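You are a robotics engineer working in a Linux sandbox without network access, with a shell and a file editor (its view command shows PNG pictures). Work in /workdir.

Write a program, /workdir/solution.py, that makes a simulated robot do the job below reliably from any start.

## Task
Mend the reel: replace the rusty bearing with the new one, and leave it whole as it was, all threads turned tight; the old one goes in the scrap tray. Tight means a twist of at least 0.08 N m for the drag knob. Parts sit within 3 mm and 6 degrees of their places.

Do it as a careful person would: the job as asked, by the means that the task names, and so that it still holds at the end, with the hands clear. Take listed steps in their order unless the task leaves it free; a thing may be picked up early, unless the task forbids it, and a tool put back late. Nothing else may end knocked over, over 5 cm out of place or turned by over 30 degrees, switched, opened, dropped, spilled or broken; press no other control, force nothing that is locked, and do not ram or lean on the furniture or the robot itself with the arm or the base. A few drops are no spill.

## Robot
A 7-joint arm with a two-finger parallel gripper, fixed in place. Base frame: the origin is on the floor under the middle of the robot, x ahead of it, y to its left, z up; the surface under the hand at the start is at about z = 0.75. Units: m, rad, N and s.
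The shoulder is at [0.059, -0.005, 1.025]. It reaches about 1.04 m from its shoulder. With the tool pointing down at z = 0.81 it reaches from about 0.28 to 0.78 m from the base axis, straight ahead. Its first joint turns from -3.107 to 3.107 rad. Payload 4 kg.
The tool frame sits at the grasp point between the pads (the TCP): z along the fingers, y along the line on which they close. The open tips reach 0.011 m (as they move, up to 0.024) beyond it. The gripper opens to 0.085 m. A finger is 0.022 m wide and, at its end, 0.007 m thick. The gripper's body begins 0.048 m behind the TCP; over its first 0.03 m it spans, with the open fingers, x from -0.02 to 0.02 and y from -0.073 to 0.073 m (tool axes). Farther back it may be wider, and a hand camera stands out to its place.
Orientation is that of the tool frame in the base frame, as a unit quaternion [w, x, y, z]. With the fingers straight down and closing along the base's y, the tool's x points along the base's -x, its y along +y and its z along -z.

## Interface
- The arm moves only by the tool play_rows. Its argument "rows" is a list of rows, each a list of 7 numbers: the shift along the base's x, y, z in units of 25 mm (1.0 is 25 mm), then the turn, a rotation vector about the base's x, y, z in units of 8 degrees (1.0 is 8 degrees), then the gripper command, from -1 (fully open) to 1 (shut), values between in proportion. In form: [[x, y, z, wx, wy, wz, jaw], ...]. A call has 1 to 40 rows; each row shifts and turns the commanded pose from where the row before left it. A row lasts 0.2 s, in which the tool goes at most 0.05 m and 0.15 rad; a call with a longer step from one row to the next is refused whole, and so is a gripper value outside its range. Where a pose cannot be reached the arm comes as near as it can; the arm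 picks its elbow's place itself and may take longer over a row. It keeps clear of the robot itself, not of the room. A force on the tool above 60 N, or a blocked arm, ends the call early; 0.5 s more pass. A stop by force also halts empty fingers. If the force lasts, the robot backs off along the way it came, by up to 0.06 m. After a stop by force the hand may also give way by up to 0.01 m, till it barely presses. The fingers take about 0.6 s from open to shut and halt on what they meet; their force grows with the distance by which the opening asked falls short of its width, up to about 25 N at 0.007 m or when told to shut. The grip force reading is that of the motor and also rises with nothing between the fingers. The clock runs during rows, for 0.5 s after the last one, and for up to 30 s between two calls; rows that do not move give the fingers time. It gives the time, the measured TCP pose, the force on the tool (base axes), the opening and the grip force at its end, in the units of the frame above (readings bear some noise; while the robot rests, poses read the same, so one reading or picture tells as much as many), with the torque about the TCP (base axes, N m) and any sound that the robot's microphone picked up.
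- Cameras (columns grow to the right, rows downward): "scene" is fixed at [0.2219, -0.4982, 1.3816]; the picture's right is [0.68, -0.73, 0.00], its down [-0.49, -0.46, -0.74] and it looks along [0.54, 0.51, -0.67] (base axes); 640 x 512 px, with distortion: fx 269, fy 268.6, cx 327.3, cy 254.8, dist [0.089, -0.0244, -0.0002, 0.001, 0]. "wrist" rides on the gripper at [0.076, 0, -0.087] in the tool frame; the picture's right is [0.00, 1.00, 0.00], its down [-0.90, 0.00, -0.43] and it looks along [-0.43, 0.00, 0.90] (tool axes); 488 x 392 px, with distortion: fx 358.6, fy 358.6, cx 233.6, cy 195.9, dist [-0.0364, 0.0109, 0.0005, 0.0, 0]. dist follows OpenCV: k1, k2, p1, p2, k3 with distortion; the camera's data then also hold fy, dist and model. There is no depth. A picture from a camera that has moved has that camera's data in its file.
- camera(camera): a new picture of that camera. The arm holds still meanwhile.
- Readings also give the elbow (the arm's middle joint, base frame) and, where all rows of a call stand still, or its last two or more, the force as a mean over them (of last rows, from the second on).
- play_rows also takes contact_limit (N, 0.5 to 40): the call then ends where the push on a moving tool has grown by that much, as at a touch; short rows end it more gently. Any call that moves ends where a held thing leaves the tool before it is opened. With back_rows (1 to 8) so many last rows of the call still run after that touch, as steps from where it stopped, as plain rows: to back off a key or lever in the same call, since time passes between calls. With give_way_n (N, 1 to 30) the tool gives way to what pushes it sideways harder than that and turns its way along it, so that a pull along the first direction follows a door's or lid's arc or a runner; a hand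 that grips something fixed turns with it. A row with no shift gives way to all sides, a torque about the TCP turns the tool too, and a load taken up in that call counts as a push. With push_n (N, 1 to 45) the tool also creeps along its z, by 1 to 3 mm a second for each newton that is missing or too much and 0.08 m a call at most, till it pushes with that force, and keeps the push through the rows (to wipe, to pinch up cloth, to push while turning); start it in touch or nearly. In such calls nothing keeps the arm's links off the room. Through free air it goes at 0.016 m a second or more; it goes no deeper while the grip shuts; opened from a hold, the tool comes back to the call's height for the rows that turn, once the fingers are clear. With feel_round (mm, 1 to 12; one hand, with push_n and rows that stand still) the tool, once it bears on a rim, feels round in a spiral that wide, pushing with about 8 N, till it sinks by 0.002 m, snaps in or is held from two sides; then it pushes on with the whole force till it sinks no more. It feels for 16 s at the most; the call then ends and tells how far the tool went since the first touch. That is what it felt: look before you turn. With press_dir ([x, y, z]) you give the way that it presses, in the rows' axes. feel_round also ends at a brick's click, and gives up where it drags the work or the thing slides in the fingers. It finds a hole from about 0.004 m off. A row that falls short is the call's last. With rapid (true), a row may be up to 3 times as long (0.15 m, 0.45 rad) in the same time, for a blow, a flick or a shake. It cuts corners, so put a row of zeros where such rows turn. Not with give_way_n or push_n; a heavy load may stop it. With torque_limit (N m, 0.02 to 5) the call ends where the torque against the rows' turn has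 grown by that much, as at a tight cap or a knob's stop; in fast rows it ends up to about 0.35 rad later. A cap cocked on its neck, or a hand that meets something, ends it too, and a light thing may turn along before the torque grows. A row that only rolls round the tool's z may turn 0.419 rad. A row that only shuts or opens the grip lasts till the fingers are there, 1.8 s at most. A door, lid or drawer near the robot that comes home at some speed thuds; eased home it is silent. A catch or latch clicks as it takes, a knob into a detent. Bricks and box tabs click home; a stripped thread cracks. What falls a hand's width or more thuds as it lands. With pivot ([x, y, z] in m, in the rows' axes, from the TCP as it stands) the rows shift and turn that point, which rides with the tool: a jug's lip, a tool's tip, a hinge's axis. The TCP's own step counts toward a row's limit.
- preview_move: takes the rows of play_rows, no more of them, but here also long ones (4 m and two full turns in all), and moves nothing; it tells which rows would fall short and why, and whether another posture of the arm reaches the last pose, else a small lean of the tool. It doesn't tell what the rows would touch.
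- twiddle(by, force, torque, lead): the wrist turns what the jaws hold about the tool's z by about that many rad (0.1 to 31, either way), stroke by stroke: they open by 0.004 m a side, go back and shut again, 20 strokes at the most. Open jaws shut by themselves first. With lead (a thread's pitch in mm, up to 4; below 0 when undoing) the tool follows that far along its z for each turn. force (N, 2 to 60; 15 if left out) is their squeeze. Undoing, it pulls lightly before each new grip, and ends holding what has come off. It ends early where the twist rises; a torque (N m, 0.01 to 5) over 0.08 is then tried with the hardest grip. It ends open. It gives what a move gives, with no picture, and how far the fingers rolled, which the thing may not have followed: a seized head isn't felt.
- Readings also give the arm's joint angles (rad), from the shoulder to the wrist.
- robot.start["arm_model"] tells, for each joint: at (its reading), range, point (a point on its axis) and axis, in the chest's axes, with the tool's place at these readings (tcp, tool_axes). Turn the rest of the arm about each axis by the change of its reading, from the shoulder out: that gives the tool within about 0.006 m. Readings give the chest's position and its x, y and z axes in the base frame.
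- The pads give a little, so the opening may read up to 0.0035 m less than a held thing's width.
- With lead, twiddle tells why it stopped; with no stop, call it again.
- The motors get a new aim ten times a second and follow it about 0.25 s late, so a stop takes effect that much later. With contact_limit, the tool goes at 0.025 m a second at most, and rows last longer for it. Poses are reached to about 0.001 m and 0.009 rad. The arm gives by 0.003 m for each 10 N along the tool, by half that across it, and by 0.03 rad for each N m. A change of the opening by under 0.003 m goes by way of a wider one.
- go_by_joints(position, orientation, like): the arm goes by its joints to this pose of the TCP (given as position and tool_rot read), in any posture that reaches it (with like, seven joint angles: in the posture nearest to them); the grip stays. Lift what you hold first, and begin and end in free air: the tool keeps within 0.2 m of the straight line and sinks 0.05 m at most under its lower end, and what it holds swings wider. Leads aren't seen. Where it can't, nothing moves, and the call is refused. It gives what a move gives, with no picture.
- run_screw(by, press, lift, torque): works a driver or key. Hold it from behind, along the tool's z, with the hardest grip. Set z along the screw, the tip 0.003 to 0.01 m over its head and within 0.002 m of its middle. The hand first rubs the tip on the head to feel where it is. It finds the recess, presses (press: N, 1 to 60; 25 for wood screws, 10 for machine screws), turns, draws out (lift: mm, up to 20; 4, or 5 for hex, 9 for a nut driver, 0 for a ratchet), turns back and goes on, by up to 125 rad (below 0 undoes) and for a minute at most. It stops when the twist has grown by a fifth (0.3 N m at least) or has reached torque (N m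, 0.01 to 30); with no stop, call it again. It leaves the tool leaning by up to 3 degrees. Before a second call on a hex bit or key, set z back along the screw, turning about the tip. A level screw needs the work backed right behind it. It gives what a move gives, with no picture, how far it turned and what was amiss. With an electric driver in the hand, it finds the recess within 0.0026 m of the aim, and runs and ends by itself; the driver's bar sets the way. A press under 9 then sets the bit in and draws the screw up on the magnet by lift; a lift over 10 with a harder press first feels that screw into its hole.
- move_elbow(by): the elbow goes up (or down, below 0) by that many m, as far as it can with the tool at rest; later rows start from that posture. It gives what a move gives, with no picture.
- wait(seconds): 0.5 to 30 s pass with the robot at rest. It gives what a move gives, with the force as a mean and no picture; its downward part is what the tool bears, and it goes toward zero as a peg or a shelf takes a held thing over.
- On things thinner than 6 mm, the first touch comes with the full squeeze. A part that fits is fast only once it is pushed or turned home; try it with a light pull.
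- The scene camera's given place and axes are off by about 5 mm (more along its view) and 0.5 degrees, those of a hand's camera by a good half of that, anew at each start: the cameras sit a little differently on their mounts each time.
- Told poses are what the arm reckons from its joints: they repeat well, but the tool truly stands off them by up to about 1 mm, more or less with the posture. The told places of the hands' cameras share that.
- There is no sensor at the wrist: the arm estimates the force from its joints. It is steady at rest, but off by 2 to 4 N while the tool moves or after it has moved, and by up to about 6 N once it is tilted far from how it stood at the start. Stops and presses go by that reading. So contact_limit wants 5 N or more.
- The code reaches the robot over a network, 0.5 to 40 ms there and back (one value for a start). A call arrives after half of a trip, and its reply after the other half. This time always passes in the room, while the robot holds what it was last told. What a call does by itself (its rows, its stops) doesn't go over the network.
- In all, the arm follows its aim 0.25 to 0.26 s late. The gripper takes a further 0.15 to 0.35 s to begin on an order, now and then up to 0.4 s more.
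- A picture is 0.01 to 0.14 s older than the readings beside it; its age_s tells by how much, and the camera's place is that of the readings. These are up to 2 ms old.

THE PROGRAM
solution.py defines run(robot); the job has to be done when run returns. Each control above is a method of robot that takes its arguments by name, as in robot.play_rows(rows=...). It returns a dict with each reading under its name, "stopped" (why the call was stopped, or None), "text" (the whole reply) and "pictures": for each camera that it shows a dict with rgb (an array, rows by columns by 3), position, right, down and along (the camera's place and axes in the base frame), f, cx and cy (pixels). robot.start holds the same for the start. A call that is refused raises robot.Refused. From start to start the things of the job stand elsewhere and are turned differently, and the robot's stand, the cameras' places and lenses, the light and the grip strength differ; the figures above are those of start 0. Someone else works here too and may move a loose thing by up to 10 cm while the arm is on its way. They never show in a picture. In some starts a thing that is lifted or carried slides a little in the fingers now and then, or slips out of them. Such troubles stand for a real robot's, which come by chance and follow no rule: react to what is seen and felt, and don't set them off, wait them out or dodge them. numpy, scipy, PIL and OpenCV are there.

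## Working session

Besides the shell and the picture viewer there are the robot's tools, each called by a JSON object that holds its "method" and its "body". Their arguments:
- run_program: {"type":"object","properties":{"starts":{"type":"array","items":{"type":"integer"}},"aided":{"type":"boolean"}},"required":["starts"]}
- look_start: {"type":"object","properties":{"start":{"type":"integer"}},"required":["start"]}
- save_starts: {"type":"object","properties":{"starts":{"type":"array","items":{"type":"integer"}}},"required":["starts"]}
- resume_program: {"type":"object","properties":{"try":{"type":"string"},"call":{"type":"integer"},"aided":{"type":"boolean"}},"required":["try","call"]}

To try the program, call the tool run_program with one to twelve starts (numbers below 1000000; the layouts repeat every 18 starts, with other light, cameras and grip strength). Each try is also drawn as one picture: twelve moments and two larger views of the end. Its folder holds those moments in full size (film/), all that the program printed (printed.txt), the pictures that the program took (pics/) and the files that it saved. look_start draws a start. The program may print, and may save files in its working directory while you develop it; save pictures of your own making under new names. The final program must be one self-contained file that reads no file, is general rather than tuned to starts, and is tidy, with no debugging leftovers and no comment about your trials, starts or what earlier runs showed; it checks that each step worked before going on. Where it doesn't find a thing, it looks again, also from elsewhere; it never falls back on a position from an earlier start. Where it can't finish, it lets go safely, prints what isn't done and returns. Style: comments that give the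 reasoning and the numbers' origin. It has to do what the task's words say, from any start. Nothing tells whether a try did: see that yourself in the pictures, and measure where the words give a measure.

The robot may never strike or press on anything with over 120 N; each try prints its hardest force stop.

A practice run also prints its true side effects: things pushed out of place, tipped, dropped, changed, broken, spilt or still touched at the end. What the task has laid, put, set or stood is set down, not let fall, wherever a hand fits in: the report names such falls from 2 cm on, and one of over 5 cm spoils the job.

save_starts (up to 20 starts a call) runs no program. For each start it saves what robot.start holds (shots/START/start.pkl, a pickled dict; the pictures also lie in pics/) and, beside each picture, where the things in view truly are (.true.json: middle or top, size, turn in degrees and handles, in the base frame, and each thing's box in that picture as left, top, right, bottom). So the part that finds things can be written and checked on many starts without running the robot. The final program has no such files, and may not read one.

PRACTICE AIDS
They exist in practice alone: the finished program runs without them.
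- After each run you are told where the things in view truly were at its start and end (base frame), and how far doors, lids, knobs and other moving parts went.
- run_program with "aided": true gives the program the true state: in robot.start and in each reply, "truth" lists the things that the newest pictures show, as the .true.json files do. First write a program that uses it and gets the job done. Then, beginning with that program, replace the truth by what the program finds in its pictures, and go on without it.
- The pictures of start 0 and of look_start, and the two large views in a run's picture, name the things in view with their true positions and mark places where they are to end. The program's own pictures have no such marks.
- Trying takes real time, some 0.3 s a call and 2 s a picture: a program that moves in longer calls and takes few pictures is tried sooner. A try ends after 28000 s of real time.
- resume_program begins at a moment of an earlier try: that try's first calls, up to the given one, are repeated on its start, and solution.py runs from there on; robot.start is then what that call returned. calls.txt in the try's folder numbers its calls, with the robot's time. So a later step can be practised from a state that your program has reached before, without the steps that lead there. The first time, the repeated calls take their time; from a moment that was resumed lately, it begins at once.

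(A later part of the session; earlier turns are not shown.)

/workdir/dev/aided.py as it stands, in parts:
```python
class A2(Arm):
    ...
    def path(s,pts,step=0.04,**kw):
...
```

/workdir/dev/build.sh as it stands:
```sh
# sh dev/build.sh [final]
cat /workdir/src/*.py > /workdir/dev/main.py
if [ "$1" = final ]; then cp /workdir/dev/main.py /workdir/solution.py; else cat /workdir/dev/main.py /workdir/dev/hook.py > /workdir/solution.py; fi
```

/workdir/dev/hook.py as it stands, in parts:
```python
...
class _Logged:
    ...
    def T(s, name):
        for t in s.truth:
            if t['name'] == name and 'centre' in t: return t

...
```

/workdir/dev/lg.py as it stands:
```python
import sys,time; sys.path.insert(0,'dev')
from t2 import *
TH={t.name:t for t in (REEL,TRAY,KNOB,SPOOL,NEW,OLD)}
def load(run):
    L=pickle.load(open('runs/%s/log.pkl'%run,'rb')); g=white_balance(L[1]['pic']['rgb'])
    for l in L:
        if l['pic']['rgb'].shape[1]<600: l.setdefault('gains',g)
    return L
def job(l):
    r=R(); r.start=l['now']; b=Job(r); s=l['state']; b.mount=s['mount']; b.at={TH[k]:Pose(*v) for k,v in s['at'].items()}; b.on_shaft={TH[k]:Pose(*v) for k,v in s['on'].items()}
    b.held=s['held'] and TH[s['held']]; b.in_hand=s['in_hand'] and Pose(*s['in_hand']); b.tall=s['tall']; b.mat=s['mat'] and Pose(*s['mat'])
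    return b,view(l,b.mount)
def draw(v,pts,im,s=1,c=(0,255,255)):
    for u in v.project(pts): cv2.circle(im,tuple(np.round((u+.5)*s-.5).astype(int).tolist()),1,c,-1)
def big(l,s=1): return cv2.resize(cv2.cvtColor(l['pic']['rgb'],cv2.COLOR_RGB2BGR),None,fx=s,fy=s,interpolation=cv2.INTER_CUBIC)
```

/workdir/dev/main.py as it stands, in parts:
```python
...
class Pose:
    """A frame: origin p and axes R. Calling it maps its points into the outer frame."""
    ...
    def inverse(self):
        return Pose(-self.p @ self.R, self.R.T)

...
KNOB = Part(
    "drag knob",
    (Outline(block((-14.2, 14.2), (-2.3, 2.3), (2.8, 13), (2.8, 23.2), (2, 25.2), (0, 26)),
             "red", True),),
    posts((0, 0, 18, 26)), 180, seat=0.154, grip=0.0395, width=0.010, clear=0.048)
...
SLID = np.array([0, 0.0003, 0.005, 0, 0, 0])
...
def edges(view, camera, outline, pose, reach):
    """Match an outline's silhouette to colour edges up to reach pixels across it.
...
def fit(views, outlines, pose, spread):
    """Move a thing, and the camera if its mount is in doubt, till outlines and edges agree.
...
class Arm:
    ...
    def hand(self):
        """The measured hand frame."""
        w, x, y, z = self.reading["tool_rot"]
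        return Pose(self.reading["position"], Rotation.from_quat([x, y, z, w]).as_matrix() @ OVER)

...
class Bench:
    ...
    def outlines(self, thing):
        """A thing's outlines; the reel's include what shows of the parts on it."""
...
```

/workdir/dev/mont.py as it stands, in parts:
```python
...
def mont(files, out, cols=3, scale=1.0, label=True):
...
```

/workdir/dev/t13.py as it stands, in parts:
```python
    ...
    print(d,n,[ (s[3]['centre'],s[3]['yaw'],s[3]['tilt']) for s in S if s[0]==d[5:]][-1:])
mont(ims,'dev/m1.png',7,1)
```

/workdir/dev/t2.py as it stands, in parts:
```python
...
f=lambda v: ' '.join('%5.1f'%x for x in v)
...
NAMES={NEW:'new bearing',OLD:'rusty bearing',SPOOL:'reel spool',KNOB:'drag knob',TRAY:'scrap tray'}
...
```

{"method": "run_program", "body": {"starts": [135,2004,140,141,142,143,144,145,146,147,148,149], "aided": true}}

```text
start 135: the program ran to its end; ended at 531 s after 241 calls; force stops 0; side effects: none; picture: runs/029_start135/film.png
truly, at the start (base frame, m): new bearing middle [0.71, -0.135, 0.771], turned -90.0 degrees; reel spool middle [0.675, -0.27, 0.89], turned -90.0 degrees; drag knob middle [0.675, -0.27, 0.927], turned -90.0 degrees; scrap tray top [0.61, -0.405, 0.764], turned -90.0 degrees
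truly, at the end (base frame, m): reel spool middle [0.675, -0.27, 0.89], turned -90.0 degrees; drag knob middle [0.675, -0.27, 0.927], turned -90.0 degrees; rusty bearing middle [0.61, -0.404, 0.767], turned -90.0 degrees; scrap tray top [0.61, -0.405, 0.764], turned -90.0 degrees; fishing reel middle [0.689, -0.267, 0.842], turned -90.0 degrees; reel work board middle [0.665, -0.27, 0.761], turned -90.0 degrees; scrap tray middle [0.61, -0.405, 0.768], turned -90.0 degrees; scale hook middle [0.831, -0.283, 0.757], turned to -0.1 degrees (shut -100.0, open 100.0)
truly, parts that move: scale hook turns from -100 (shut) to 100 (open) degrees: -0.1 at the start, -0.1 to -0.1 on the way, -0.1 at the end; battery lid turns from 0 (shut) to 120 (open) degrees: -0 at the start, -0 to -0 on the way, -0 at the end; scale power button slides from 0 (shut) to 2 (open) mm: -0 at the start, -0 to -0 on the way, -0 at the end; scale zero button slides from 0 (shut) to 2 (open) mm: -0 at the start, -0 to -0 on the way, -0 at the end; scale unit button slides from 0 (shut) to 2 (open) mm: -0 at the start, -0 to -0 on the way, -0 at the end; scale ring turns from -100 (shut) to 100 (open) degrees: 15.1 at the start, 15.1 to 15.1 on the way, 15.1 at the end; load stem slides from -1 (shut) to 6 (open) mm: -0 at the start, -0 to -0 on the way, -0 at the end; battery lid catch turns from 0 (shut) to 30 (open) degrees: -0 at the start, -0 to -0 on the way, -0 at the end
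134 287.8 feel drag knob -12.5 0.0 -31.5 true ('8.7 0.2 -38.3', 0)
148 324.5 RAISED Slipped  move:drag/refit
174 363.2 RAISED Slipped  move:drag/refit
The reel is mended, and the rusty bearing lies in the tray.
241 531.1 end, cpu 23

start 2004: the program ran to its end; ended at 414 s after 187 calls; force stops 0; side effects: none; picture: runs/029_start2004/film.png
truly, at the start (base frame, m): new bearing middle [0.61, -0.285, 0.771], turned -90.0 degrees; reel spool middle [0.575, -0.42, 0.89], turned -90.0 degrees; drag knob middle [0.575, -0.42, 0.927], turned -90.0 degrees; scrap tray top [0.51, -0.555, 0.764], turned -90.0 degrees
truly, at the end (base frame, m): reel spool middle [0.576, -0.42, 0.89], turned -90.0 degrees; drag knob middle [0.575, -0.42, 0.927], turned -90.0 degrees; rusty bearing middle [0.51, -0.553, 0.767], turned -90.0 degrees; scrap tray top [0.51, -0.555, 0.764], turned -90.0 degrees; fishing reel middle [0.589, -0.416, 0.842], turned -90.0 degrees; reel work board middle [0.565, -0.42, 0.761], turned -90.0 degrees; scrap tray middle [0.51, -0.555, 0.768], turned -90.0 degrees; scale hook middle [0.731, -0.433, 0.757], turned to -0.1 degrees (shut -100.0, open 100.0); battery lid middle [0.8, -0.435, 0.778], turned to -0.0 degrees (shut 0.0, open 120.0)
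truly, parts that move: scale hook turns from -100 (shut) to 100 (open) degrees: -0.1 at the start, -0.1 to -0.1 on the way, -0.1 at the end; battery lid turns from 0 (shut) to 120 (open) degrees: -0 at the start, -0 to -0 on the way, -0 at the end; scale power button slides from 0 (shut) to 2 (open) mm: -0 at the start, -0 to -0 on the way, -0 at the end; scale zero button slides from 0 (shut) to 2 (open) mm: -0 at the start, -0 to -0 on the way, -0 at the end; scale unit button slides from 0 (shut) to 2 (open) mm: -0 at the start, -0 to -0 on the way, -0 at the end; scale ring turns from -100 (shut) to 100 (open) degrees: 15.1 at the start, 15.1 to 15.1 on the way, 15.1 at the end; load stem slides from -1 (shut) to 6 (open) mm: -0 at the start, -0 to -0 on the way, -0 at the end; battery lid catch turns from 0 (shut) to 30 (open) degrees: -0 at the start, -0 to -0 on the way, -0 at the end
 68 151.5 feel drag knob 0.6 0.0 -43.5 true ('0.3 -0.6 -42.1', 0)
120 249.2 feel spool 0.2 0.0 -45.7 true ('1.3 -0.4 -46.1', 0)
The reel is mended, and the rusty bearing lies in the tray.
187 414.2 end, cpu 12

start 140: the program ran to its end; ended at 422 s after 187 calls; force stops 0; side effects: none; picture: runs/029_start140/film.png
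truly, at the start (base frame, m): new bearing middle [0.66, -0.185, 0.771], turned -90.0 degrees; reel spool middle [0.625, -0.32, 0.89], turned -90.0 degrees; drag knob middle [0.625, -0.32, 0.927], turned -90.0 degrees; scrap tray top [0.56, -0.455, 0.764], turned -90.0 degrees
truly, at the end (base frame, m): reel spool middle [0.625, -0.321, 0.89], turned -90.0 degrees; drag knob middle [0.625, -0.321, 0.927], turned -90.0 degrees; rusty bearing middle [0.561, -0.455, 0.767], turned -90.0 degrees; scrap tray top [0.56, -0.456, 0.764], turned -90.0 degrees; fishing reel middle [0.639, -0.317, 0.842], turned -90.0 degrees; reel work board middle [0.615, -0.321, 0.761], turned -90.0 degrees; scrap tray middle [0.56, -0.456, 0.768], turned -90.0 degrees; scale hook middle [0.781, -0.333, 0.757], turned to -0.1 degrees (shut -100.0, open 100.0)
truly, parts that move: scale hook turns from -100 (shut) to 100 (open) degrees: -0.1 at the start, -0.1 to -0.1 on the way, -0.1 at the end; battery lid turns from 0 (shut) to 120 (open) degrees: -0 at the start, -0 to -0 on the way, -0 at the end; scale power button slides from 0 (shut) to 2 (open) mm: -0 at the start, -0 to -0 on the way, -0 at the end; scale zero button slides from 0 (shut) to 2 (open) mm: -0 at the start, -0 to -0 on the way, -0 at the end; scale unit button slides from 0 (shut) to 2 (open) mm: -0 at the start, -0 to -0 on the way, -0 at the end; scale ring turns from -100 (shut) to 100 (open) degrees: 15.1 at the start, 15.1 to 15.1 on the way, 15.1 at the end; load stem slides from -1 (shut) to 6 (open) mm: -0 at the start, -0 to -0 on the way, -0 at the end; battery lid catch turns from 0 (shut) to 30 (open) degrees: -0 at the start, -0 to -0 on the way, -0 at the end
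The reel is mended, and the rusty bearing lies in the tray.
187 422.4 end, cpu 12

start 141: the program ran to its end; ended at 407 s after 191 calls; force stops 0; side effects: none; picture: runs/029_start141/film.png
truly, at the start (base frame, m): new bearing middle [0.66, -0.135, 0.771], turned -90.0 degrees; reel spool middle [0.625, -0.27, 0.89], turned -90.0 degrees; drag knob middle [0.625, -0.27, 0.927], turned -90.0 degrees; scrap tray top [0.56, -0.405, 0.764], turned -90.0 degrees
truly, at the end (base frame, m): reel spool middle [0.625, -0.269, 0.89], turned -90.0 degrees; drag knob middle [0.625, -0.269, 0.927], turned 90.0 degrees; rusty bearing middle [0.56, -0.396, 0.767], turned -89.0 degrees; scrap tray top [0.56, -0.405, 0.764], turned -90.0 degrees; fishing reel middle [0.639, -0.266, 0.842], turned -90.0 degrees; reel work board middle [0.615, -0.27, 0.761], turned -90.0 degrees; scrap tray middle [0.56, -0.405, 0.768], turned -90.0 degrees; scale hook middle [0.781, -0.283, 0.757], turned to -0.1 degrees (shut -100.0, open 100.0)
truly, parts that move: scale hook turns from -100 (shut) to 100 (open) degrees: -0.1 at the start, -0.1 to -0.1 on the way, -0.1 at the end; battery lid turns from 0 (shut) to 120 (open) degrees: -0 at the start, -0 to -0 on the way, -0 at the end; scale power button slides from 0 (shut) to 2 (open) mm: -0 at the start, -0 to -0 on the way, -0 at the end; scale zero button slides from 0 (shut) to 2 (open) mm: -0 at the start, -0 to -0 on the way, -0 at the end; scale unit button slides from 0 (shut) to 2 (open) mm: -0 at the start, -0 to -0 on the way, -0 at the end; scale ring turns from -100 (shut) to 100 (open) degrees: 15.1 at the start, 15.1 to 15.1 on the way, 15.1 at the end; load stem slides from -1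 (shut) to 6 (open) mm: -0 at the start, -0 to -0 on the way, -0 at the end; battery lid catch turns from 0 (shut) to 30 (open) degrees: -0 at the start, -0 to -0 on the way, -0 at the end
The reel is mended, and the rusty bearing lies in the tray.
191 407.1 end, cpu 11

start 142: the program ran to its end; ended at 398 s after 199 calls; force stops 0; side effects: none; picture: runs/029_start142/film.png
truly, at the start (base frame, m): new bearing middle [0.56, -0.185, 0.771], turned -90.0 degrees; reel spool middle [0.525, -0.32, 0.89], turned -90.0 degrees; drag knob middle [0.525, -0.32, 0.927], turned -90.0 degrees; scrap tray top [0.46, -0.455, 0.764], turned -90.0 degrees
truly, at the end (base frame, m): reel spool middle [0.525, -0.32, 0.89], turned -90.0 degrees; drag knob middle [0.525, -0.32, 0.927], turned -90.0 degrees; rusty bearing middle [0.46, -0.457, 0.767], turned -90.0 degrees; scrap tray top [0.46, -0.455, 0.764], turned -90.0 degrees; fishing reel middle [0.539, -0.317, 0.842], turned -90.0 degrees; reel work board middle [0.515, -0.32, 0.761], turned -90.0 degrees; scrap tray middle [0.46, -0.455, 0.768], turned -90.0 degrees; scale hook middle [0.681, -0.333, 0.757], turned to -0.1 degrees (shut -100.0, open 100.0)
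truly, parts that move: scale hook turns from -100 (shut) to 100 (open) degrees: -0.1 at the start, -0.1 to -0.1 on the way, -0.1 at the end; battery lid turns from 0 (shut) to 120 (open) degrees: -0 at the start, -0 to -0 on the way, -0 at the end; scale power button slides from 0 (shut) to 2 (open) mm: -0 at the start, -0 to -0 on the way, -0 at the end; scale zero button slides from 0 (shut) to 2 (open) mm: -0 at the start, -0 to -0 on the way, -0 at the end; scale unit button slides from 0 (shut) to 2 (open) mm: -0 at the start, -0 to -0 on the way, -0 at the end; load stem slides from -1 (shut) to 6 (open) mm: -0 at the start, -0 to -0 on the way, -0 at the end; battery lid catch turns from 0 (shut) to 30 (open) degrees: -0 at the start, -0 to -0 on the way, -0 at the end; scale ring turns from -100 (shut) to 100 (open) degrees: 15.1 at the start, 15.1 to 15.1 on the way, 15.1 at the end
The reel is mended, and the rusty bearing lies in the tray.
199 398.2 end, cpu 13

start 143: the program ran to its end; ended at 412 s after 188 calls; force stops 0; side effects: none; picture: runs/029_start143/film.png
truly, at the start (base frame, m): new bearing middle [0.66, -0.185, 0.771], turned -90.0 degrees; reel spool middle [0.625, -0.32, 0.89], turned -90.0 degrees; drag knob middle [0.625, -0.32, 0.927], turned -90.0 degrees; scrap tray top [0.56, -0.455, 0.764], turned -90.0 degrees
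truly, at the end (base frame, m): reel spool middle [0.625, -0.32, 0.89], turned -89.0 degrees; drag knob middle [0.625, -0.32, 0.927], turned -90.0 degrees; rusty bearing middle [0.56, -0.455, 0.767], turned -90.0 degrees; scrap tray top [0.56, -0.455, 0.764], turned -90.0 degrees; fishing reel middle [0.639, -0.317, 0.842], turned -90.0 degrees; reel work board middle [0.615, -0.32, 0.761], turned -90.0 degrees; scrap tray middle [0.56, -0.455, 0.768], turned -90.0 degrees; scale hook middle [0.781, -0.333, 0.757], turned to -0.1 degrees (shut -100.0, open 100.0)
truly, parts that move: scale hook turns from -100 (shut) to 100 (open) degrees: -0.1 at the start, -0.1 to -0.1 on the way, -0.1 at the end; battery lid turns from 0 (shut) to 120 (open) degrees: -0 at the start, -0 to -0 on the way, -0 at the end; scale zero button slides from 0 (shut) to 2 (open) mm: -0 at the start, -0 to -0 on the way, -0 at the end; scale power button slides from 0 (shut) to 2 (open) mm: -0 at the start, -0 to -0 on the way, -0 at the end; scale unit button slides from 0 (shut) to 2 (open) mm: -0 at the start, -0 to -0 on the way, -0 at the end; scale ring turns from -100 (shut) to 100 (open) degrees: 15.1 at the start, 15.1 to 15.1 on the way, 15.1 at the end; load stem slides from -1 (shut) to 6 (open) mm: -0 at the start, -0 to -0 on the way, -0 at the end; battery lid catch turns from 0 (shut) to 30 (open) degrees: -0 at the start, -0 to -0 on the way, -0 at the end
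The reel is mended, and the rusty bearing lies in the tray.
188 411.9 end, cpu 13

start 144: the program ran to its end; ended at 410 s after 191 calls; force stops 0; side effects: none; picture: runs/029_start144/film.png
truly, at the start (base frame, m): new bearing middle [0.66, -0.135, 0.771], turned -90.0 degrees; reel spool middle [0.625, -0.27, 0.89], turned -90.0 degrees; drag knob middle [0.625, -0.27, 0.927], turned -90.0 degrees; scrap tray top [0.56, -0.405, 0.764], turned -90.0 degrees
truly, at the end (base frame, m): reel spool middle [0.626, -0.269, 0.89], turned -90.0 degrees; drag knob middle [0.625, -0.27, 0.927], turned 90.0 degrees; rusty bearing middle [0.562, -0.405, 0.767], turned -90.0 degrees; scrap tray top [0.561, -0.405, 0.764], turned -90.0 degrees; fishing reel middle [0.639, -0.266, 0.842], turned -90.0 degrees; reel work board middle [0.615, -0.27, 0.761], turned -90.0 degrees; scrap tray middle [0.561, -0.405, 0.768], turned -90.0 degrees; scale hook middle [0.781, -0.283, 0.757], turned to -0.1 degrees (shut -100.0, open 100.0)
truly, parts that move: scale hook turns from -100 (shut) to 100 (open) degrees: -0.1 at the start, -0.1 to -0.1 on the way, -0.1 at the end; battery lid turns from 0 (shut) to 120 (open) degrees: -0 at the start, -0 to -0 on the way, -0 at the end; scale power button slides from 0 (shut) to 2 (open) mm: -0 at the start, -0 to -0 on the way, -0 at the end; scale zero button slides from 0 (shut) to 2 (open) mm: -0 at the start, -0 to -0 on the way, -0 at the end; scale unit button slides from 0 (shut) to 2 (open) mm: -0 at the start, -0 to -0 on the way, -0 at the end; scale ring turns from -100 (shut) to 100 (open) degrees: 15.1 at the start, 15.1 to 15.1 on the way, 15.1 at the end; load stem slides from -1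 (shut) to 6 (open) mm: -0 at the start, -0 to -0 on the way, -0 at the end; battery lid catch turns from 0 (shut) to 30 (open) degrees: -0 at the start, -0 to -0 on the way, -0 at the end
The reel is mended, and the rusty bearing lies in the tray.
191 410.4 end, cpu 12

start 145: the program ran to its end; ended at 427 s after 197 calls; force stops 0; side effects: none; picture: runs/029_start145/film.png
truly, at the start (base frame, m): new bearing middle [0.61, -0.235, 0.771], turned -90.0 degrees; reel spool middle [0.575, -0.37, 0.89], turned -90.0 degrees; drag knob middle [0.575, -0.37, 0.927], turned -90.0 degrees; scrap tray top [0.51, -0.505, 0.764], turned -90.0 degrees
truly, at the end (base frame, m): reel spool middle [0.575, -0.37, 0.89], turned -90.0 degrees; drag knob middle [0.575, -0.37, 0.927], turned 72.0 degrees; rusty bearing middle [0.509, -0.504, 0.767], turned -90.0 degrees; scrap tray top [0.509, -0.505, 0.764], turned -90.0 degrees; fishing reel middle [0.589, -0.367, 0.842], turned -90.0 degrees; reel work board middle [0.565, -0.37, 0.761], turned -90.0 degrees; scrap tray middle [0.509, -0.505, 0.768], turned -90.0 degrees; scale hook middle [0.731, -0.383, 0.757], turned to -0.1 degrees (shut -100.0, open 100.0); battery lid middle [0.8, -0.385, 0.778], turned to -0.0 degrees (shut 0.0, open 120.0)
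truly, parts that move: scale hook turns from -100 (shut) to 100 (open) degrees: -0.1 at the start, -0.1 to -0.1 on the way, -0.1 at the end; battery lid turns from 0 (shut) to 120 (open) degrees: -0 at the start, -0 to -0 on the way, -0 at the end; scale power button slides from 0 (shut) to 2 (open) mm: -0 at the start, -0 to -0 on the way, -0 at the end; scale zero button slides from 0 (shut) to 2 (open) mm: -0 at the start, -0 to -0 on the way, -0 at the end; scale unit button slides from 0 (shut) to 2 (open) mm: -0 at the start, -0 to -0 on the way, -0 at the end; scale ring turns from -100 (shut) to 100 (open) degrees: 15.1 at the start, 15.1 to 15.1 on the way, 15.1 at the end; load stem slides from -1 (shut) to 6 (open) mm: -0 at the start, -0 to -0 on the way, -0 at the end; battery lid catch turns from 0 (shut) to 30 (open) degrees: -0 at the start, -0 to -0 on the way, -0 at the end
The reel is mended, and the rusty bearing lies in the tray.
197 427.0 end, cpu 11

start 146: the program ran to its end; ended at 407 s after 191 calls; force stops 0; side effects: none; picture: runs/029_start146/film.png
truly, at the start (base frame, m): new bearing middle [0.51, -0.135, 0.771], turned -90.0 degrees; reel spool middle [0.475, -0.27, 0.89], turned -90.0 degrees; drag knob middle [0.475, -0.27, 0.927], turned -90.0 degrees; scrap tray top [0.41, -0.405, 0.764], turned -90.0 degrees
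truly, at the end (base frame, m): reel spool middle [0.476, -0.269, 0.89], turned -90.0 degrees; drag knob middle [0.475, -0.269, 0.927], turned 90.0 degrees; rusty bearing middle [0.411, -0.403, 0.767], turned -90.0 degrees; scrap tray top [0.41, -0.404, 0.764], turned -90.0 degrees; fishing reel middle [0.489, -0.266, 0.842], turned -90.0 degrees; reel work board middle [0.465, -0.269, 0.761], turned -90.0 degrees; scrap tray middle [0.41, -0.404, 0.768], turned -90.0 degrees; scale hook middle [0.631, -0.283, 0.757], turned to -0.1 degrees (shut -100.0, open 100.0)
truly, parts that move: scale hook turns from -100 (shut) to 100 (open) degrees: -0.1 at the start, -0.1 to -0.1 on the way, -0.1 at the end; battery lid turns from 0 (shut) to 120 (open) degrees: -0 at the start, -0 to -0 on the way, -0 at the end; scale power button slides from 0 (shut) to 2 (open) mm: -0 at the start, -0 to -0 on the way, -0 at the end; scale zero button slides from 0 (shut) to 2 (open) mm: -0 at the start, -0 to -0 on the way, -0 at the end; scale unit button slides from 0 (shut) to 2 (open) mm: -0 at the start, -0 to -0 on the way, -0 at the end; scale ring turns from -100 (shut) to 100 (open) degrees: 15.1 at the start, 15.1 to 15.1 on the way, 15.1 at the end; load stem slides from -1 (shut) to 6 (open) mm: -0 at the start, -0 to -0 on the way, -0 at the end; battery lid catch turns from 0 (shut) to 30 (open) degrees: -0 at the start, -0 to -0 on the way, -0 at the end
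 72 162.3 feel drag knob -0.0 0.0 -42.4 true ('-0.4 -0.5 -38.7', 0)
The reel is mended, and the rusty bearing lies in the tray.
191 406.7 end, cpu 12

start 147: the program ran to its end; ended at 403 s after 199 calls; force stops 0; side effects: none; picture: runs/029_start147/film.png
truly, at the start (base frame, m): new bearing middle [0.56, -0.235, 0.771], turned -90.0 degrees; reel spool middle [0.525, -0.37, 0.89], turned -90.0 degrees; drag knob middle [0.525, -0.37, 0.927], turned -90.0 degrees; scrap tray top [0.46, -0.505, 0.764], turned -90.0 degrees
truly, at the end (base frame, m): reel spool middle [0.526, -0.369, 0.89], turned -59.0 degrees; drag knob middle [0.525, -0.369, 0.927], turned -106.0 degrees; rusty bearing middle [0.461, -0.504, 0.767], turned -89.0 degrees; scrap tray top [0.461, -0.505, 0.764], turned -90.0 degrees; fishing reel middle [0.539, -0.366, 0.842], turned -90.0 degrees; reel work board middle [0.515, -0.369, 0.761], turned -90.0 degrees; scrap tray middle [0.461, -0.505, 0.768], turned -90.0 degrees; scale hook middle [0.681, -0.383, 0.757], turned to -0.1 degrees (shut -100.0, open 100.0); battery lid middle [0.75, -0.384, 0.778], turned to -0.0 degrees (shut 0.0, open 120.0)
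truly, parts that move: scale hook turns from -100 (shut) to 100 (open) degrees: -0.1 at the start, -0.1 to -0.1 on the way, -0.1 at the end; battery lid turns from 0 (shut) to 120 (open) degrees: -0 at the start, -0 to -0 on the way, -0 at the end; scale power button slides from 0 (shut) to 2 (open) mm: -0 at the start, -0 to -0 on the way, -0 at the end; scale zero button slides from 0 (shut) to 2 (open) mm: -0 at the start, -0 to -0 on the way, -0 at the end; scale unit button slides from 0 (shut) to 2 (open) mm: -0 at the start, -0 to -0 on the way, -0 at the end; scale ring turns from -100 (shut) to 100 (open) degrees: 15.1 at the start, 15.1 to 15.1 on the way, 15.1 at the end; load stem slides from -1 (shut) to 6 (open) mm: -0 at the start, -0 to -0 on the way, -0 at the end; battery lid catch turns from 0 (shut) to 30 (open) degrees: -0 at the start, -0 to -0 on the way, -0 at the end
113 229.5 TRUE MOVE reel spool [0.443, -0.254, 0.784] [0.459, -0.253, 0.784] -90.0 0
118 236.8 TRUE MOVE reel spool [0.459, -0.253, 0.784] [0.51, -0.252, 0.784] -90.0 0
The reel is mended, and the rusty bearing lies in the tray.
199 403.4 end, cpu 12

start 148: the program ran to its end; ended at 456 s after 216 calls; force stops 0; side effects: none; picture: runs/029_start148/film.png
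truly, at the start (base frame, m): new bearing middle [0.56, -0.235, 0.771], turned -90.0 degrees; reel spool middle [0.525, -0.37, 0.89], turned -90.0 degrees; drag knob middle [0.525, -0.37, 0.927], turned -90.0 degrees; scrap tray top [0.46, -0.505, 0.764], turned -90.0 degrees
truly, at the end (base frame, m): reel spool middle [0.525, -0.37, 0.89], turned -90.0 degrees; drag knob middle [0.525, -0.37, 0.927], turned -90.0 degrees; rusty bearing middle [0.458, -0.505, 0.767], turned -90.0 degrees; scrap tray top [0.459, -0.505, 0.764], turned -90.0 degrees; fishing reel middle [0.539, -0.367, 0.842], turned -90.0 degrees; reel work board middle [0.515, -0.37, 0.761], turned -90.0 degrees; scrap tray middle [0.459, -0.505, 0.768], turned -90.0 degrees; scale hook middle [0.681, -0.383, 0.757], turned to -0.1 degrees (shut -100.0, open 100.0); battery lid middle [0.75, -0.384, 0.778], turned to -0.0 degrees (shut 0.0, open 120.0)
truly, parts that move: battery lid turns from 0 (shut) to 120 (open) degrees: -0 at the start, -0 to -0 on the way, -0 at the end; scale hook turns from -100 (shut) to 100 (open) degrees: -0.1 at the start, -0.1 to -0.1 on the way, -0.1 at the end; scale power button slides from 0 (shut) to 2 (open) mm: -0 at the start, -0 to -0 on the way, -0 at the end; scale zero button slides from 0 (shut) to 2 (open) mm: -0 at the start, -0 to -0 on the way, -0 at the end; scale unit button slides from 0 (shut) to 2 (open) mm: -0 at the start, -0 to -0 on the way, -0 at the end; scale ring turns from -100 (shut) to 100 (open) degrees: 15.1 at the start, 15.1 to 15.1 on the way, 15.1 at the end; load stem slides from -1 (shut) to 6 (open) mm: -0 at the start, -0 to -0 on the way, -0 at the end; battery lid catch turns from 0 (shut) to 30 (open) degrees: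 -0 at the start, -0 to -0 on the way, -0 at the end
134 273.8 TRUE MOVE drag knob [0.433, -0.432, 0.773] [0.451, -0.408, 0.773] 90.0 0
149 309.8 RAISED Slipped  move:drag/refit
The reel is mended, and the rusty bearing lies in the tray.
216 456.0 end, cpu 16

start 149: the program ran to its end; ended at 438 s after 194 calls; force stops 0; side effects: none; picture: runs/029_start149/film.png
truly, at the start (base frame, m): new bearing middle [0.66, -0.235, 0.771], turned -90.0 degrees; reel spool middle [0.625, -0.37, 0.89], turned -90.0 degrees; drag knob middle [0.625, -0.37, 0.927], turned -90.0 degrees; scrap tray top [0.56, -0.505, 0.764], turned -90.0 degrees
truly, at the end (base frame, m): reel spool middle [0.625, -0.37, 0.89], turned -90.0 degrees; drag knob middle [0.625, -0.37, 0.927], turned -90.0 degrees; rusty bearing middle [0.558, -0.502, 0.767], turned -90.0 degrees; scrap tray top [0.559, -0.505, 0.764], turned -90.0 degrees; fishing reel middle [0.639, -0.366, 0.842], turned -90.0 degrees; reel work board middle [0.615, -0.37, 0.761], turned -90.0 degrees; scrap tray middle [0.559, -0.505, 0.768], turned -90.0 degrees; scale hook middle [0.781, -0.383, 0.757], turned to -0.1 degrees (shut -100.0, open 100.0)
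truly, parts that move: scale hook turns from -100 (shut) to 100 (open) degrees: -0.1 at the start, -0.1 to -0.1 on the way, -0.1 at the end; battery lid turns from 0 (shut) to 120 (open) degrees: -0 at the start, -0 to -0 on the way, -0 at the end; scale power button slides from 0 (shut) to 2 (open) mm: -0 at the start, -0 to -0 on the way, -0 at the end; scale zero button slides from 0 (shut) to 2 (open) mm: -0 at the start, -0 to -0 on the way, -0 at the end; scale unit button slides from 0 (shut) to 2 (open) mm: -0 at the start, -0 to -0 on the way, -0 at the end; load stem slides from -1 (shut) to 6 (open) mm: -0 at the start, -0 to -0 on the way, -0 at the end; battery lid catch turns from 0 (shut) to 30 (open) degrees: -0 at the start, -0 to -0 on the way, -0 at the end; scale ring turns from -100 (shut) to 100 (open) degrees: 15.1 at the start, 15.1 to 15.1 on the way, 15.1 at the end
 68 157.2 feel drag knob -5.4 0.0 -35.7 true ('0.3 -0.6 -39.8', 0)
The reel is mended, and the rusty bearing lies in the tray.
194 437.7 end, cpu 12
```

```bash
cd /workdir && cat dev/tr.sh; echo 135; sh dev/tr.sh 029_start135 124 150 | cut -c1-190; echo 148;  sh dev/tr.sh 029_start148 132 150 | cut -c1-190
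```

```text
# sh dev/tr.sh RUN FROM TO  (call numbers), compact trace
awk -v a=$2 -v b=$3 '$1>=a && $1<=b' runs/$1/trace.txt | sed 's/stopped in row/STOP/; s/play_rows//; s/: the force on.*//; s/{.contact_limit.: \([0-9]*\)}/c\1/; s/ cpu.*//; s/q7 [-0-9]* //; s/  */ /g; s/[][(),]//g' | tr -d "'" | cut -c1-140 | grep -v "${4:-zzzz}"
135
124 273.5 let_go:spool 5 p 674.7 -271.2 966.7 yaw 270.0 F 0.8 1.6 0.1 Tz -0.06 o 0.0751 
125 273.5 picture 27 move:spool/refit/let_go:spool
125 273.5 find reel at 674.8 -270.8 760.0 yaw 0.1 true 0.689 -0.267 0.842 -90.0 0
125 273.5 find spool at 674.8 -270.8 866.0 yaw -3.6 on shaft err -0.2 -0.8 0.0 true 0.675 -0.27 0.89 -90.0 0
126 275.6 travel 7 p 583.6 -324.8 893.4 yaw 270.4 F 0.7 0.5 -1.1 Tz 0.12 o 0.0484 
127 275.6 picture 28 move:drag/fetch:drag/reach_for:drag/approach:drag
127 275.6 find drag knob at 584.1 -324.3 759.6 yaw -89.3 err 0.0 3.1 -1.7 true 0.584 -0.333 0.773 -90.0 0
128 277.0 travel 4 p 584.2 -324.5 883.0 yaw 270.4 F 1.0 0.4 -1.8 Tz 0.04 o 0.0484 
129 281.7 reach_for:drag 21 c6 p 584.2 -324.2 798.6 yaw 270.4 F 0.1 0.9 0.9 Tz 0.04 o 0.0484 
130 281.7 picture 29 move:drag/fetch:drag/reach_for:drag
130 281.7 find drag knob at 584.3 -322.4 760.6 yaw -90.4 err 0.3 4.9 -0.7 true 0.584 -0.333 0.773 -90.0 0
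131 283.1 close_on:drag 1 p 584.2 -324.1 798.7 yaw 270.4 F 0.5 1.1 0.2 Tz -0.02 o 0.01 
132 285.2 fetch:drag 8 c8 p 584.5 -324.4 814.4 yaw 270.4 F 0.4 0.9 -0.7 Tz 0.01 o 0.01 
133 287.8 travel 10 p 674.8 -272.3 987.3 yaw 269.9 F 0.9 1.0 -0.7 Tz 0.19 o 0.01 
134 287.8 picture 30 move:drag/refit/approach:reel
134 287.8 feel drag knob -12.5 0.0 -31.5 true 8.7 0.2 -38.3 0
134 287.8 find reel at 674.8 -270.8 760.0 yaw 0.1 true 0.689 -0.267 0.842 -90.0 0
135 289.4 travel 4 p 674.9 -283.0 992.6 yaw 269.9 F 0.2 1.3 -0.8 Tz 0.06 o 0.01 
136 295.0 travel 13 p 593.0 -151.3 829.5 yaw 269.9 F -0.5 1.0 -1.1 Tz -0.08 o 0.01 
137 295.0 picture 31 move:drag/refit/park
137 295.0 feel drag knob -12.5 0.0 -31.6 true 8.7 -0.0 -38.5 0
138 298.2 touch_down 13 c6 p 593.6 -151.7 798.7 yaw 269.9 F 0.4 1.2 -0.8 Tz 0.05 o 0.01 STOP 11
139 298.2 picture 32 move:drag/refit/park/touch_down
139 298.2 feel drag knob -12.2 0.0 -31.2 true 9.3 0.4 -38.7 0
139 298.2 touch_down 0.007530497317226104
140 307.1 travel 40 p 583.7 -221.5 1100.6 yaw 36.0 F 0.6 0.9 -2.5 Tz -0.02 o 0.01 
141 308.6 travel 5 p 582.4 -230.6 1100.4 yaw 6.8 F 0.7 0.6 -1.9 Tz 0.02 o 0.01 
142 308.6 picture 33 move:drag/refit/park
142 308.6 feel drag knob -12.7 0.0 -31.8 true 9.7 0.4 -38.4 0
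142 308.6 find reel at 674.8 -270.8 760.0 yaw 0.1 true 0.689 -0.267 0.842 -90.0 0
142 308.6 find tray at 609.7 -406.1 760.0 yaw 89.7 err -0.3 -1.1 0.0 true 0.61 -0.405 0.768 -90.0 0
142 308.6 find old bearing at 609.0 -404.8 764.0 yaw -89.2 err -1.0 -0.8 0.5 true 0.61 -0.404 0.767 -90.0 0
143 319.2 travel 40 p 593.9 -151.4 829.7 yaw 270.2 F 1.1 0.2 -1.9 Tz -0.11 o 0.01 
144 319.2 picture 34 move:drag/refit/park
144 319.2 feel drag knob -12.5 0.0 -31.5 true 8.5 0.1 -38.7 0
145 322.3 touch_down 13 c6 p 593.5 -151.4 798.9 yaw 270.2 F 1.8 -0.3 -0.6 Tz -0.03 o 0.01 STOP 11
146 322.3 picture 35 move:drag/refit/park/touch_down
146 322.3 feel drag knob -12.4 0.0 -31.4 true 8.5 0.5 -38.9 0
146 322.3 touch_down 0.007452123122404952
147 324.5 let_go:drag 5 p 593.1 -151.2 859.2 yaw 270.2 F -0.3 1.0 -0.3 Tz 0.03 o 0.03 
148 324.5 picture 36 move:drag/refit/park/let_go:drag
148 324.5 find drag knob at 593.5 -146.1 757.4 yaw -90.3 err -0.4 5.3 -5.8 true 0.594 -0.16 0.773 -90.0 0
148 324.5 RAISED Slipped move:drag/refit
149 326.6 move:drag wait 0 {seconds: 1.5} p 593.1 -151.2 858.8 yaw 270.2 F -0.6 1.3 0.3 Tz 0.05 o 0.03 
150 327.7 move:drag 1 p 593.0 -151.2 858.9 yaw 270.2 F -0.3 0.7 0.4 Tz -0.03 o 0.048 
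148
132 269.7 travel 4 p 433.0 -432.1 868.9 yaw 270.0 F -1.3 1.3 2.3 Tz 0.05 o 0.0484 
133 273.8 reach_for:drag 18 c6 p 433.1 -432.6 799.3 yaw 270.0 F -0.5 -0.3 1.6 Tz 0.04 o 0.0484 
134 273.8 picture 29 move:drag/fetch:drag/reach_for:drag
134 273.8 TRUE MOVE drag knob 0.433 -0.432 0.773 0.451 -0.408 0.773 90.0 0
134 273.8 find drag knob at 451.6 -407.9 760.0 yaw 89.9 err 0.6 0.1 0.0 true 0.451 -0.408 0.773 90.0 0
135 275.8 reach_for:drag 5 p 432.6 -432.6 869.1 yaw 270.0 F 0.3 1.6 0.7 Tz -0.01 o 0.0484 
136 284.4 travel 40 p 452.6 -408.8 908.8 yaw 344.9 F -1.0 0.5 -0.8 Tz -0.1 o 0.0484 
137 285.1 travel 1 p 452.9 -408.8 883.6 yaw 345.2 F -0.4 0.1 0.7 Tz 0.05 o 0.0484 
138 285.1 picture 30 move:drag/fetch:drag/reach_for:drag/approach:drag
138 285.1 find drag knob at 451.2 -407.8 760.0 yaw 89.9 err 0.2 0.2 0.0 true 0.451 -0.408 0.773 90.0 0
139 286.5 travel 4 p 452.0 -408.6 883.3 yaw 345.2 F -0.8 -1.0 1.8 Tz 0.06 o 0.0484 
140 291.3 reach_for:drag 21 c6 p 451.6 -409.0 798.9 yaw 344.9 F -1.3 -0.7 1.5 Tz 0.06 o 0.0484 
141 291.3 picture 31 move:drag/fetch:drag/reach_for:drag
141 291.3 find drag knob at 451.1 -408.0 760.0 yaw 90.0 err 0.1 -0.0 0.0 true 0.451 -0.408 0.773 90.0 0
142 293.0 close_on:drag 1 p 451.4 -408.8 798.9 yaw 344.9 F -0.6 -0.8 1.8 Tz 0.0 o 0.0353 
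143 295.1 fetch:drag 8 c8 p 451.7 -408.7 814.3 yaw 344.9 F 1.2 -0.5 1.4 Tz -0.19 o 0.0353 
144 304.8 travel 33 p 443.4 -227.0 833.5 yaw 179.9 F 0.7 -0.5 2.9 Tz 0.02 o 0.0353 
145 304.8 picture 32 move:drag/refit/park
145 304.8 feel drag knob -0.6 0.0 -38.1 true -0.6 0.9 -39.5 0
146 307.8 touch_down 12 c6 p 443.3 -227.6 799.4 yaw 180.5 F -0.3 0.5 0.6 Tz 0.11 o 0.0353 STOP 12
147 307.8 picture 33 move:drag/refit/park/touch_down
147 307.8 feel drag knob -0.7 0.0 -38.5 true -0.7 0.3 -39.4 0
147 307.8 touch_down 0.0008816735531803621
148 309.8 let_go:drag 5 p 443.4 -227.7 859.4 yaw 180.5 F -0.8 0.1 0.9 Tz -0.12 o 0.048 
149 309.8 picture 34 move:drag/refit/park/let_go:drag
149 309.8 find drag knob at 443.5 -228.4 760.0 yaw -74.6 err -0.5 0.7 0.0 true 0.444 -0.229 0.773 -74.0 0
149 309.8 RAISED Slipped move:drag/refit
150 312.0 move:drag wait 0 {seconds: 1.5} p 443.4 -227.7 859.2 yaw 180.5 F -0.9 0.2 0.6 Tz -0.04 o 0.048 
```

```bash
cd /workdir && for s in 145 147 140; do echo $s; grep -E "wind|take_wing|close_on" runs/029_start$s/trace.txt | tail -17 | awk '{print $1,$3,$5,$(NF-11),$(NF-10),$(NF-9),$(NF-8),$(NF-3),$(NF-2),$(NF-1),$NF}' | cut -c1-100; done
```

```text
145
177 wind 8 yaw 109.8 q7 -14 Tz 0.11 o 0.0099
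178 take_wing 10 yaw 290.0 q7 127 Tz 0.15 o 0.048
179 close_on:drag 2 yaw 289.8 q7 127 Tz 0.2 o 0.0099
180 wind 1 yaw 286.8 q7 125 Tz 0.1 o 0.0099
181 wind 1 yaw 283.6 q7 122 Tz 0.17 o 0.0099
182 wind 1 yaw 281.0 q7 119 Tz 0.05 o 0.0099
183 wind 1 yaw 277.9 q7 116 Tz 0.39 o 0.0099
184 wind 1 yaw 274.9 q7 113 Tz 0.16 o 0.0099
185 wind 1 yaw 271.9 q7 111 Tz 0.18 o 0.0099
186 wind 1 yaw 268.7 q7 108 Tz 0.2 o 0.0099
187 wind 1 yaw 265.9 q7 105 Tz 0.18 o 0.0099
188 wind 1 yaw 263.0 q7 102 Tz 0.29 o 0.0099
189 wind 1 yaw 260.2 q7 99 Tz 0.26 o 0.0099
190 wind 1 yaw 257.2 q7 96 Tz 0.18 o 0.0099
191 wind 1 yaw 253.9 q7 93 Tz 0.24 o 0.0105
192 wind 1 yaw 251.2 q7 91 Tz 0.3 o 0.0105
193 wind 1 yaw 248.2 q7 88 Tz 0.46 o 0.0117
147
179 close_on:drag 2 yaw 269.8 q7 100 Tz 0.06 o 0.01
180 wind 8 yaw 109.7 q7 -11 Tz -0.14 o 0.01
181 take_wing 10 yaw 290.0 q7 122 Tz 0.02 o 0.0479
182 close_on:drag 2 yaw 289.7 q7 122 Tz 0.12 o 0.01
183 wind 1 yaw 286.6 q7 118 Tz 0.2 o 0.01
184 wind 1 yaw 283.8 q7 116 Tz 0.01 o 0.01
185 wind 1 yaw 280.6 q7 113 Tz 0.01 o 0.01
186 wind 1 yaw 277.9 q7 110 Tz 0.02 o 0.01
187 wind 1 yaw 274.9 q7 107 Tz 0.08 o 0.01
188 wind 1 yaw 271.8 q7 105 Tz 0.0 o 0.01
189 wind 1 yaw 268.9 q7 102 Tz 0.15 o 0.01
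190 wind 1 yaw 266.0 q7 99 Tz 0.12 o 0.01
191 wind 1 yaw 262.9 q7 96 Tz 0.08 o 0.01
192 wind 1 yaw 260.1 q7 94 Tz 0.23 o 0.01
193 wind 1 yaw 257.1 q7 91 Tz 0.28 o 0.01
194 wind 1 yaw 253.9 q7 88 Tz 0.37 o 0.01
195 wind 1 yaw 251.4 q7 86 Tz 0.45 o 0.0112
140
167 wind 8 yaw 89.9 q7 -45 Tz 0.29 o 0.0101
168 take_wing 10 yaw 269.7 q7 105 Tz 0.23 o 0.048
169 close_on:drag 2 yaw 269.6 q7 105 Tz 0.25 o 0.0101
170 wind 8 yaw 89.7 q7 -45 Tz 0.19 o 0.0101
171 take_wing 10 yaw 269.7 q7 105 Tz 0.26 o 0.048
172 close_on:drag 2 yaw 269.6 q7 105 Tz 0.32 o 0.0101
173 wind 8 yaw 110.0 q7 -26 Tz 0.22 o 0.0101
174 take_wing 10 yaw 290.1 q7 126 Tz 0.33 o 0.048
175 close_on:drag 2 yaw 290.0 q7 126 Tz 0.2 o 0.0101
176 wind 1 yaw 286.8 q7 123 Tz 0.25 o 0.0101
177 wind 1 yaw 283.9 q7 120 Tz 0.41 o 0.0101
178 wind 1 yaw 280.9 q7 117 Tz 0.38 o 0.0101
179 wind 1 yaw 277.9 q7 114 Tz 0.28 o 0.0101
180 wind 1 yaw 274.9 q7 111 Tz 0.32 o 0.0101
181 wind 1 yaw 271.9 q7 109 Tz 0.22 o 0.0101
182 wind 1 yaw 269.0 q7 106 Tz 0.25 o 0.0101
183 wind 1 yaw 266.2 q7 103 Tz 0.53 o 0.0113
```

```bash
cd /workdir && cat > dev/t16.py <<'EOF'
import sys,glob; sys.path.insert(0,'dev')
from lg import *
for d in sorted(glob.glob('runs/01[68]*')+glob.glob('runs/02[09]*')):
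    L=load(d[5:]); last=None
    for i,l in enumerate(L[1:],1):
        h=l['state']['held']
        if not h: last=None; continue
        th=TH[h]; t=T(l,NAMES[th])
        if not t: continue
        q=(hand(l).inverse()(np.array(t['centre']))-[0,0,th.bulk[0,3]/2-th.grip])*1000
        if (abs(q[0])>2.2 or abs(q[2])>2.2 or t['tilt']>2) and (last is None or abs(q-last).max()>1.5): print(d[5:],i,h,f(q),t['tilt'],l['tag'].split('/')[-1]); last=q
EOF
python3 dev/t16.py; python3 - <<'EOF'
import sys; sys.path.insert(0,'/workdir/dev')
from lg import *
ims=[]
for r,i in (('029_start135',7),('029_start135',30),('029_start149',7),('029_start146',8)):
    l=load(r)[i]; b,v=job(l); b.in_hand=Pose([0,0,-KNOB.grip]); im=big(l,2)
    pts,n,t,c=edges(v,v.camera,KNOB.outlines[0],v.hand@b.in_hand,3); print(r,i,len(pts),c,[fit([v],KNOB.outlines,v.hand@b.in_hand@Pose([0,0,-z]),SLID).support.round(2) for z in (0,.005,.01,.015,.02)])
    for u in t: cv2.circle(im,tuple(np.round(u*2+.5).astype(int).tolist()),2,(0,255,255),-1)
    ims.append(im[300:784,200:760])
mont(ims,'dev/m1.png',4,.8)
EOF
```

```text
016_start1 11 spool   0.7   0.2  -4.3 0 park
016_start11 16 old bearing   0.4  -0.5   2.3 0 touch_down
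016_start11 26 spool  -2.5   0.6  -0.5 0 approach:reel
016_start3 16 old bearing   0.6  -0.4   2.9 0 touch_down
016_start3 21 new bearing   2.4   0.0   0.4 0 touch_down
016_start4 36 drag knob   0.1   0.5  -2.3 0 approach:reel
016_start5 7 drag knob   0.1   0.6 -34.4 0 park
018_start103 20 new bearing   2.4  -0.4  -0.1 1 approach:reel
018_start103 26 spool  -0.1  -0.1  -6.5 1 approach:reel
018_start107 20 new bearing   2.8  -0.8   0.9 0 approach:reel
018_start107 25 spool   3.1  -0.8  -0.7 0 approach:reel
018_start108 11 spool  -0.6   0.4  -5.3 1 park
020_start112 28 spool  -2.6  -0.3  -0.2 0 touch_down
020_start112 32 drag knob   0.3   0.3  -2.4 0 approach:reel
020_start115 25 spool  -0.4   0.3  -3.3 0 approach:reel
020_start116 7 drag knob   0.1   0.4  -3.1 1 park
020_start118 25 spool -13.9  -1.8 -10.5 35 approach:reel
020_start118 26 spool -16.5  -1.5  -8.3 43 touch_down
020_start118 58 spool -14.6  -1.9  -9.9 38 park
020_start118 71 spool -13.5  -1.2 -12.0 31 search:reel
020_start118 84 spool -11.3  -1.1 -13.6 27 search:drag
020_start119 15 old bearing   0.3  -0.3   2.8 1 approach:tray
020_start122 7 drag knob   1.0   0.2  -4.8 0 park
020_start122 31 drag knob  -0.2   0.4  -2.4 0 touch_down
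029_start135 30 drag knob   8.7   0.2   1.2 0 approach:reel
029_start135 42 drag knob  18.4   0.6  -5.6 1 approach:reel
029_start145 30 drag knob   0.0  -0.2  -2.8 0 approach:reel
029_start149 33 drag knob   2.3   0.0   0.7 0 touch_down
029_start2004 7 drag knob   0.3  -0.6  -2.6 0 park
029_start2004 25 spool   1.3  -0.4  -5.1 0 approach:reel
029_start135 7 25 40.0 [array([0.59]), array([0.57]), array([0.6]), array([0.11]), array([0.12])]
029_start135 30 0 40.0 [array([0.]), array([0.]), array([0.03]), array([0.08]), array([0.07])]
029_start149 7 27 38.0 [array([0.61]), array([0.61]), array([0.61]), array([0.31]), array([0.26])]
029_start146 8 31 39.5 [array([0.51]), array([0.6]), array([0.6]), array([0.6]), array([0.3])]
```

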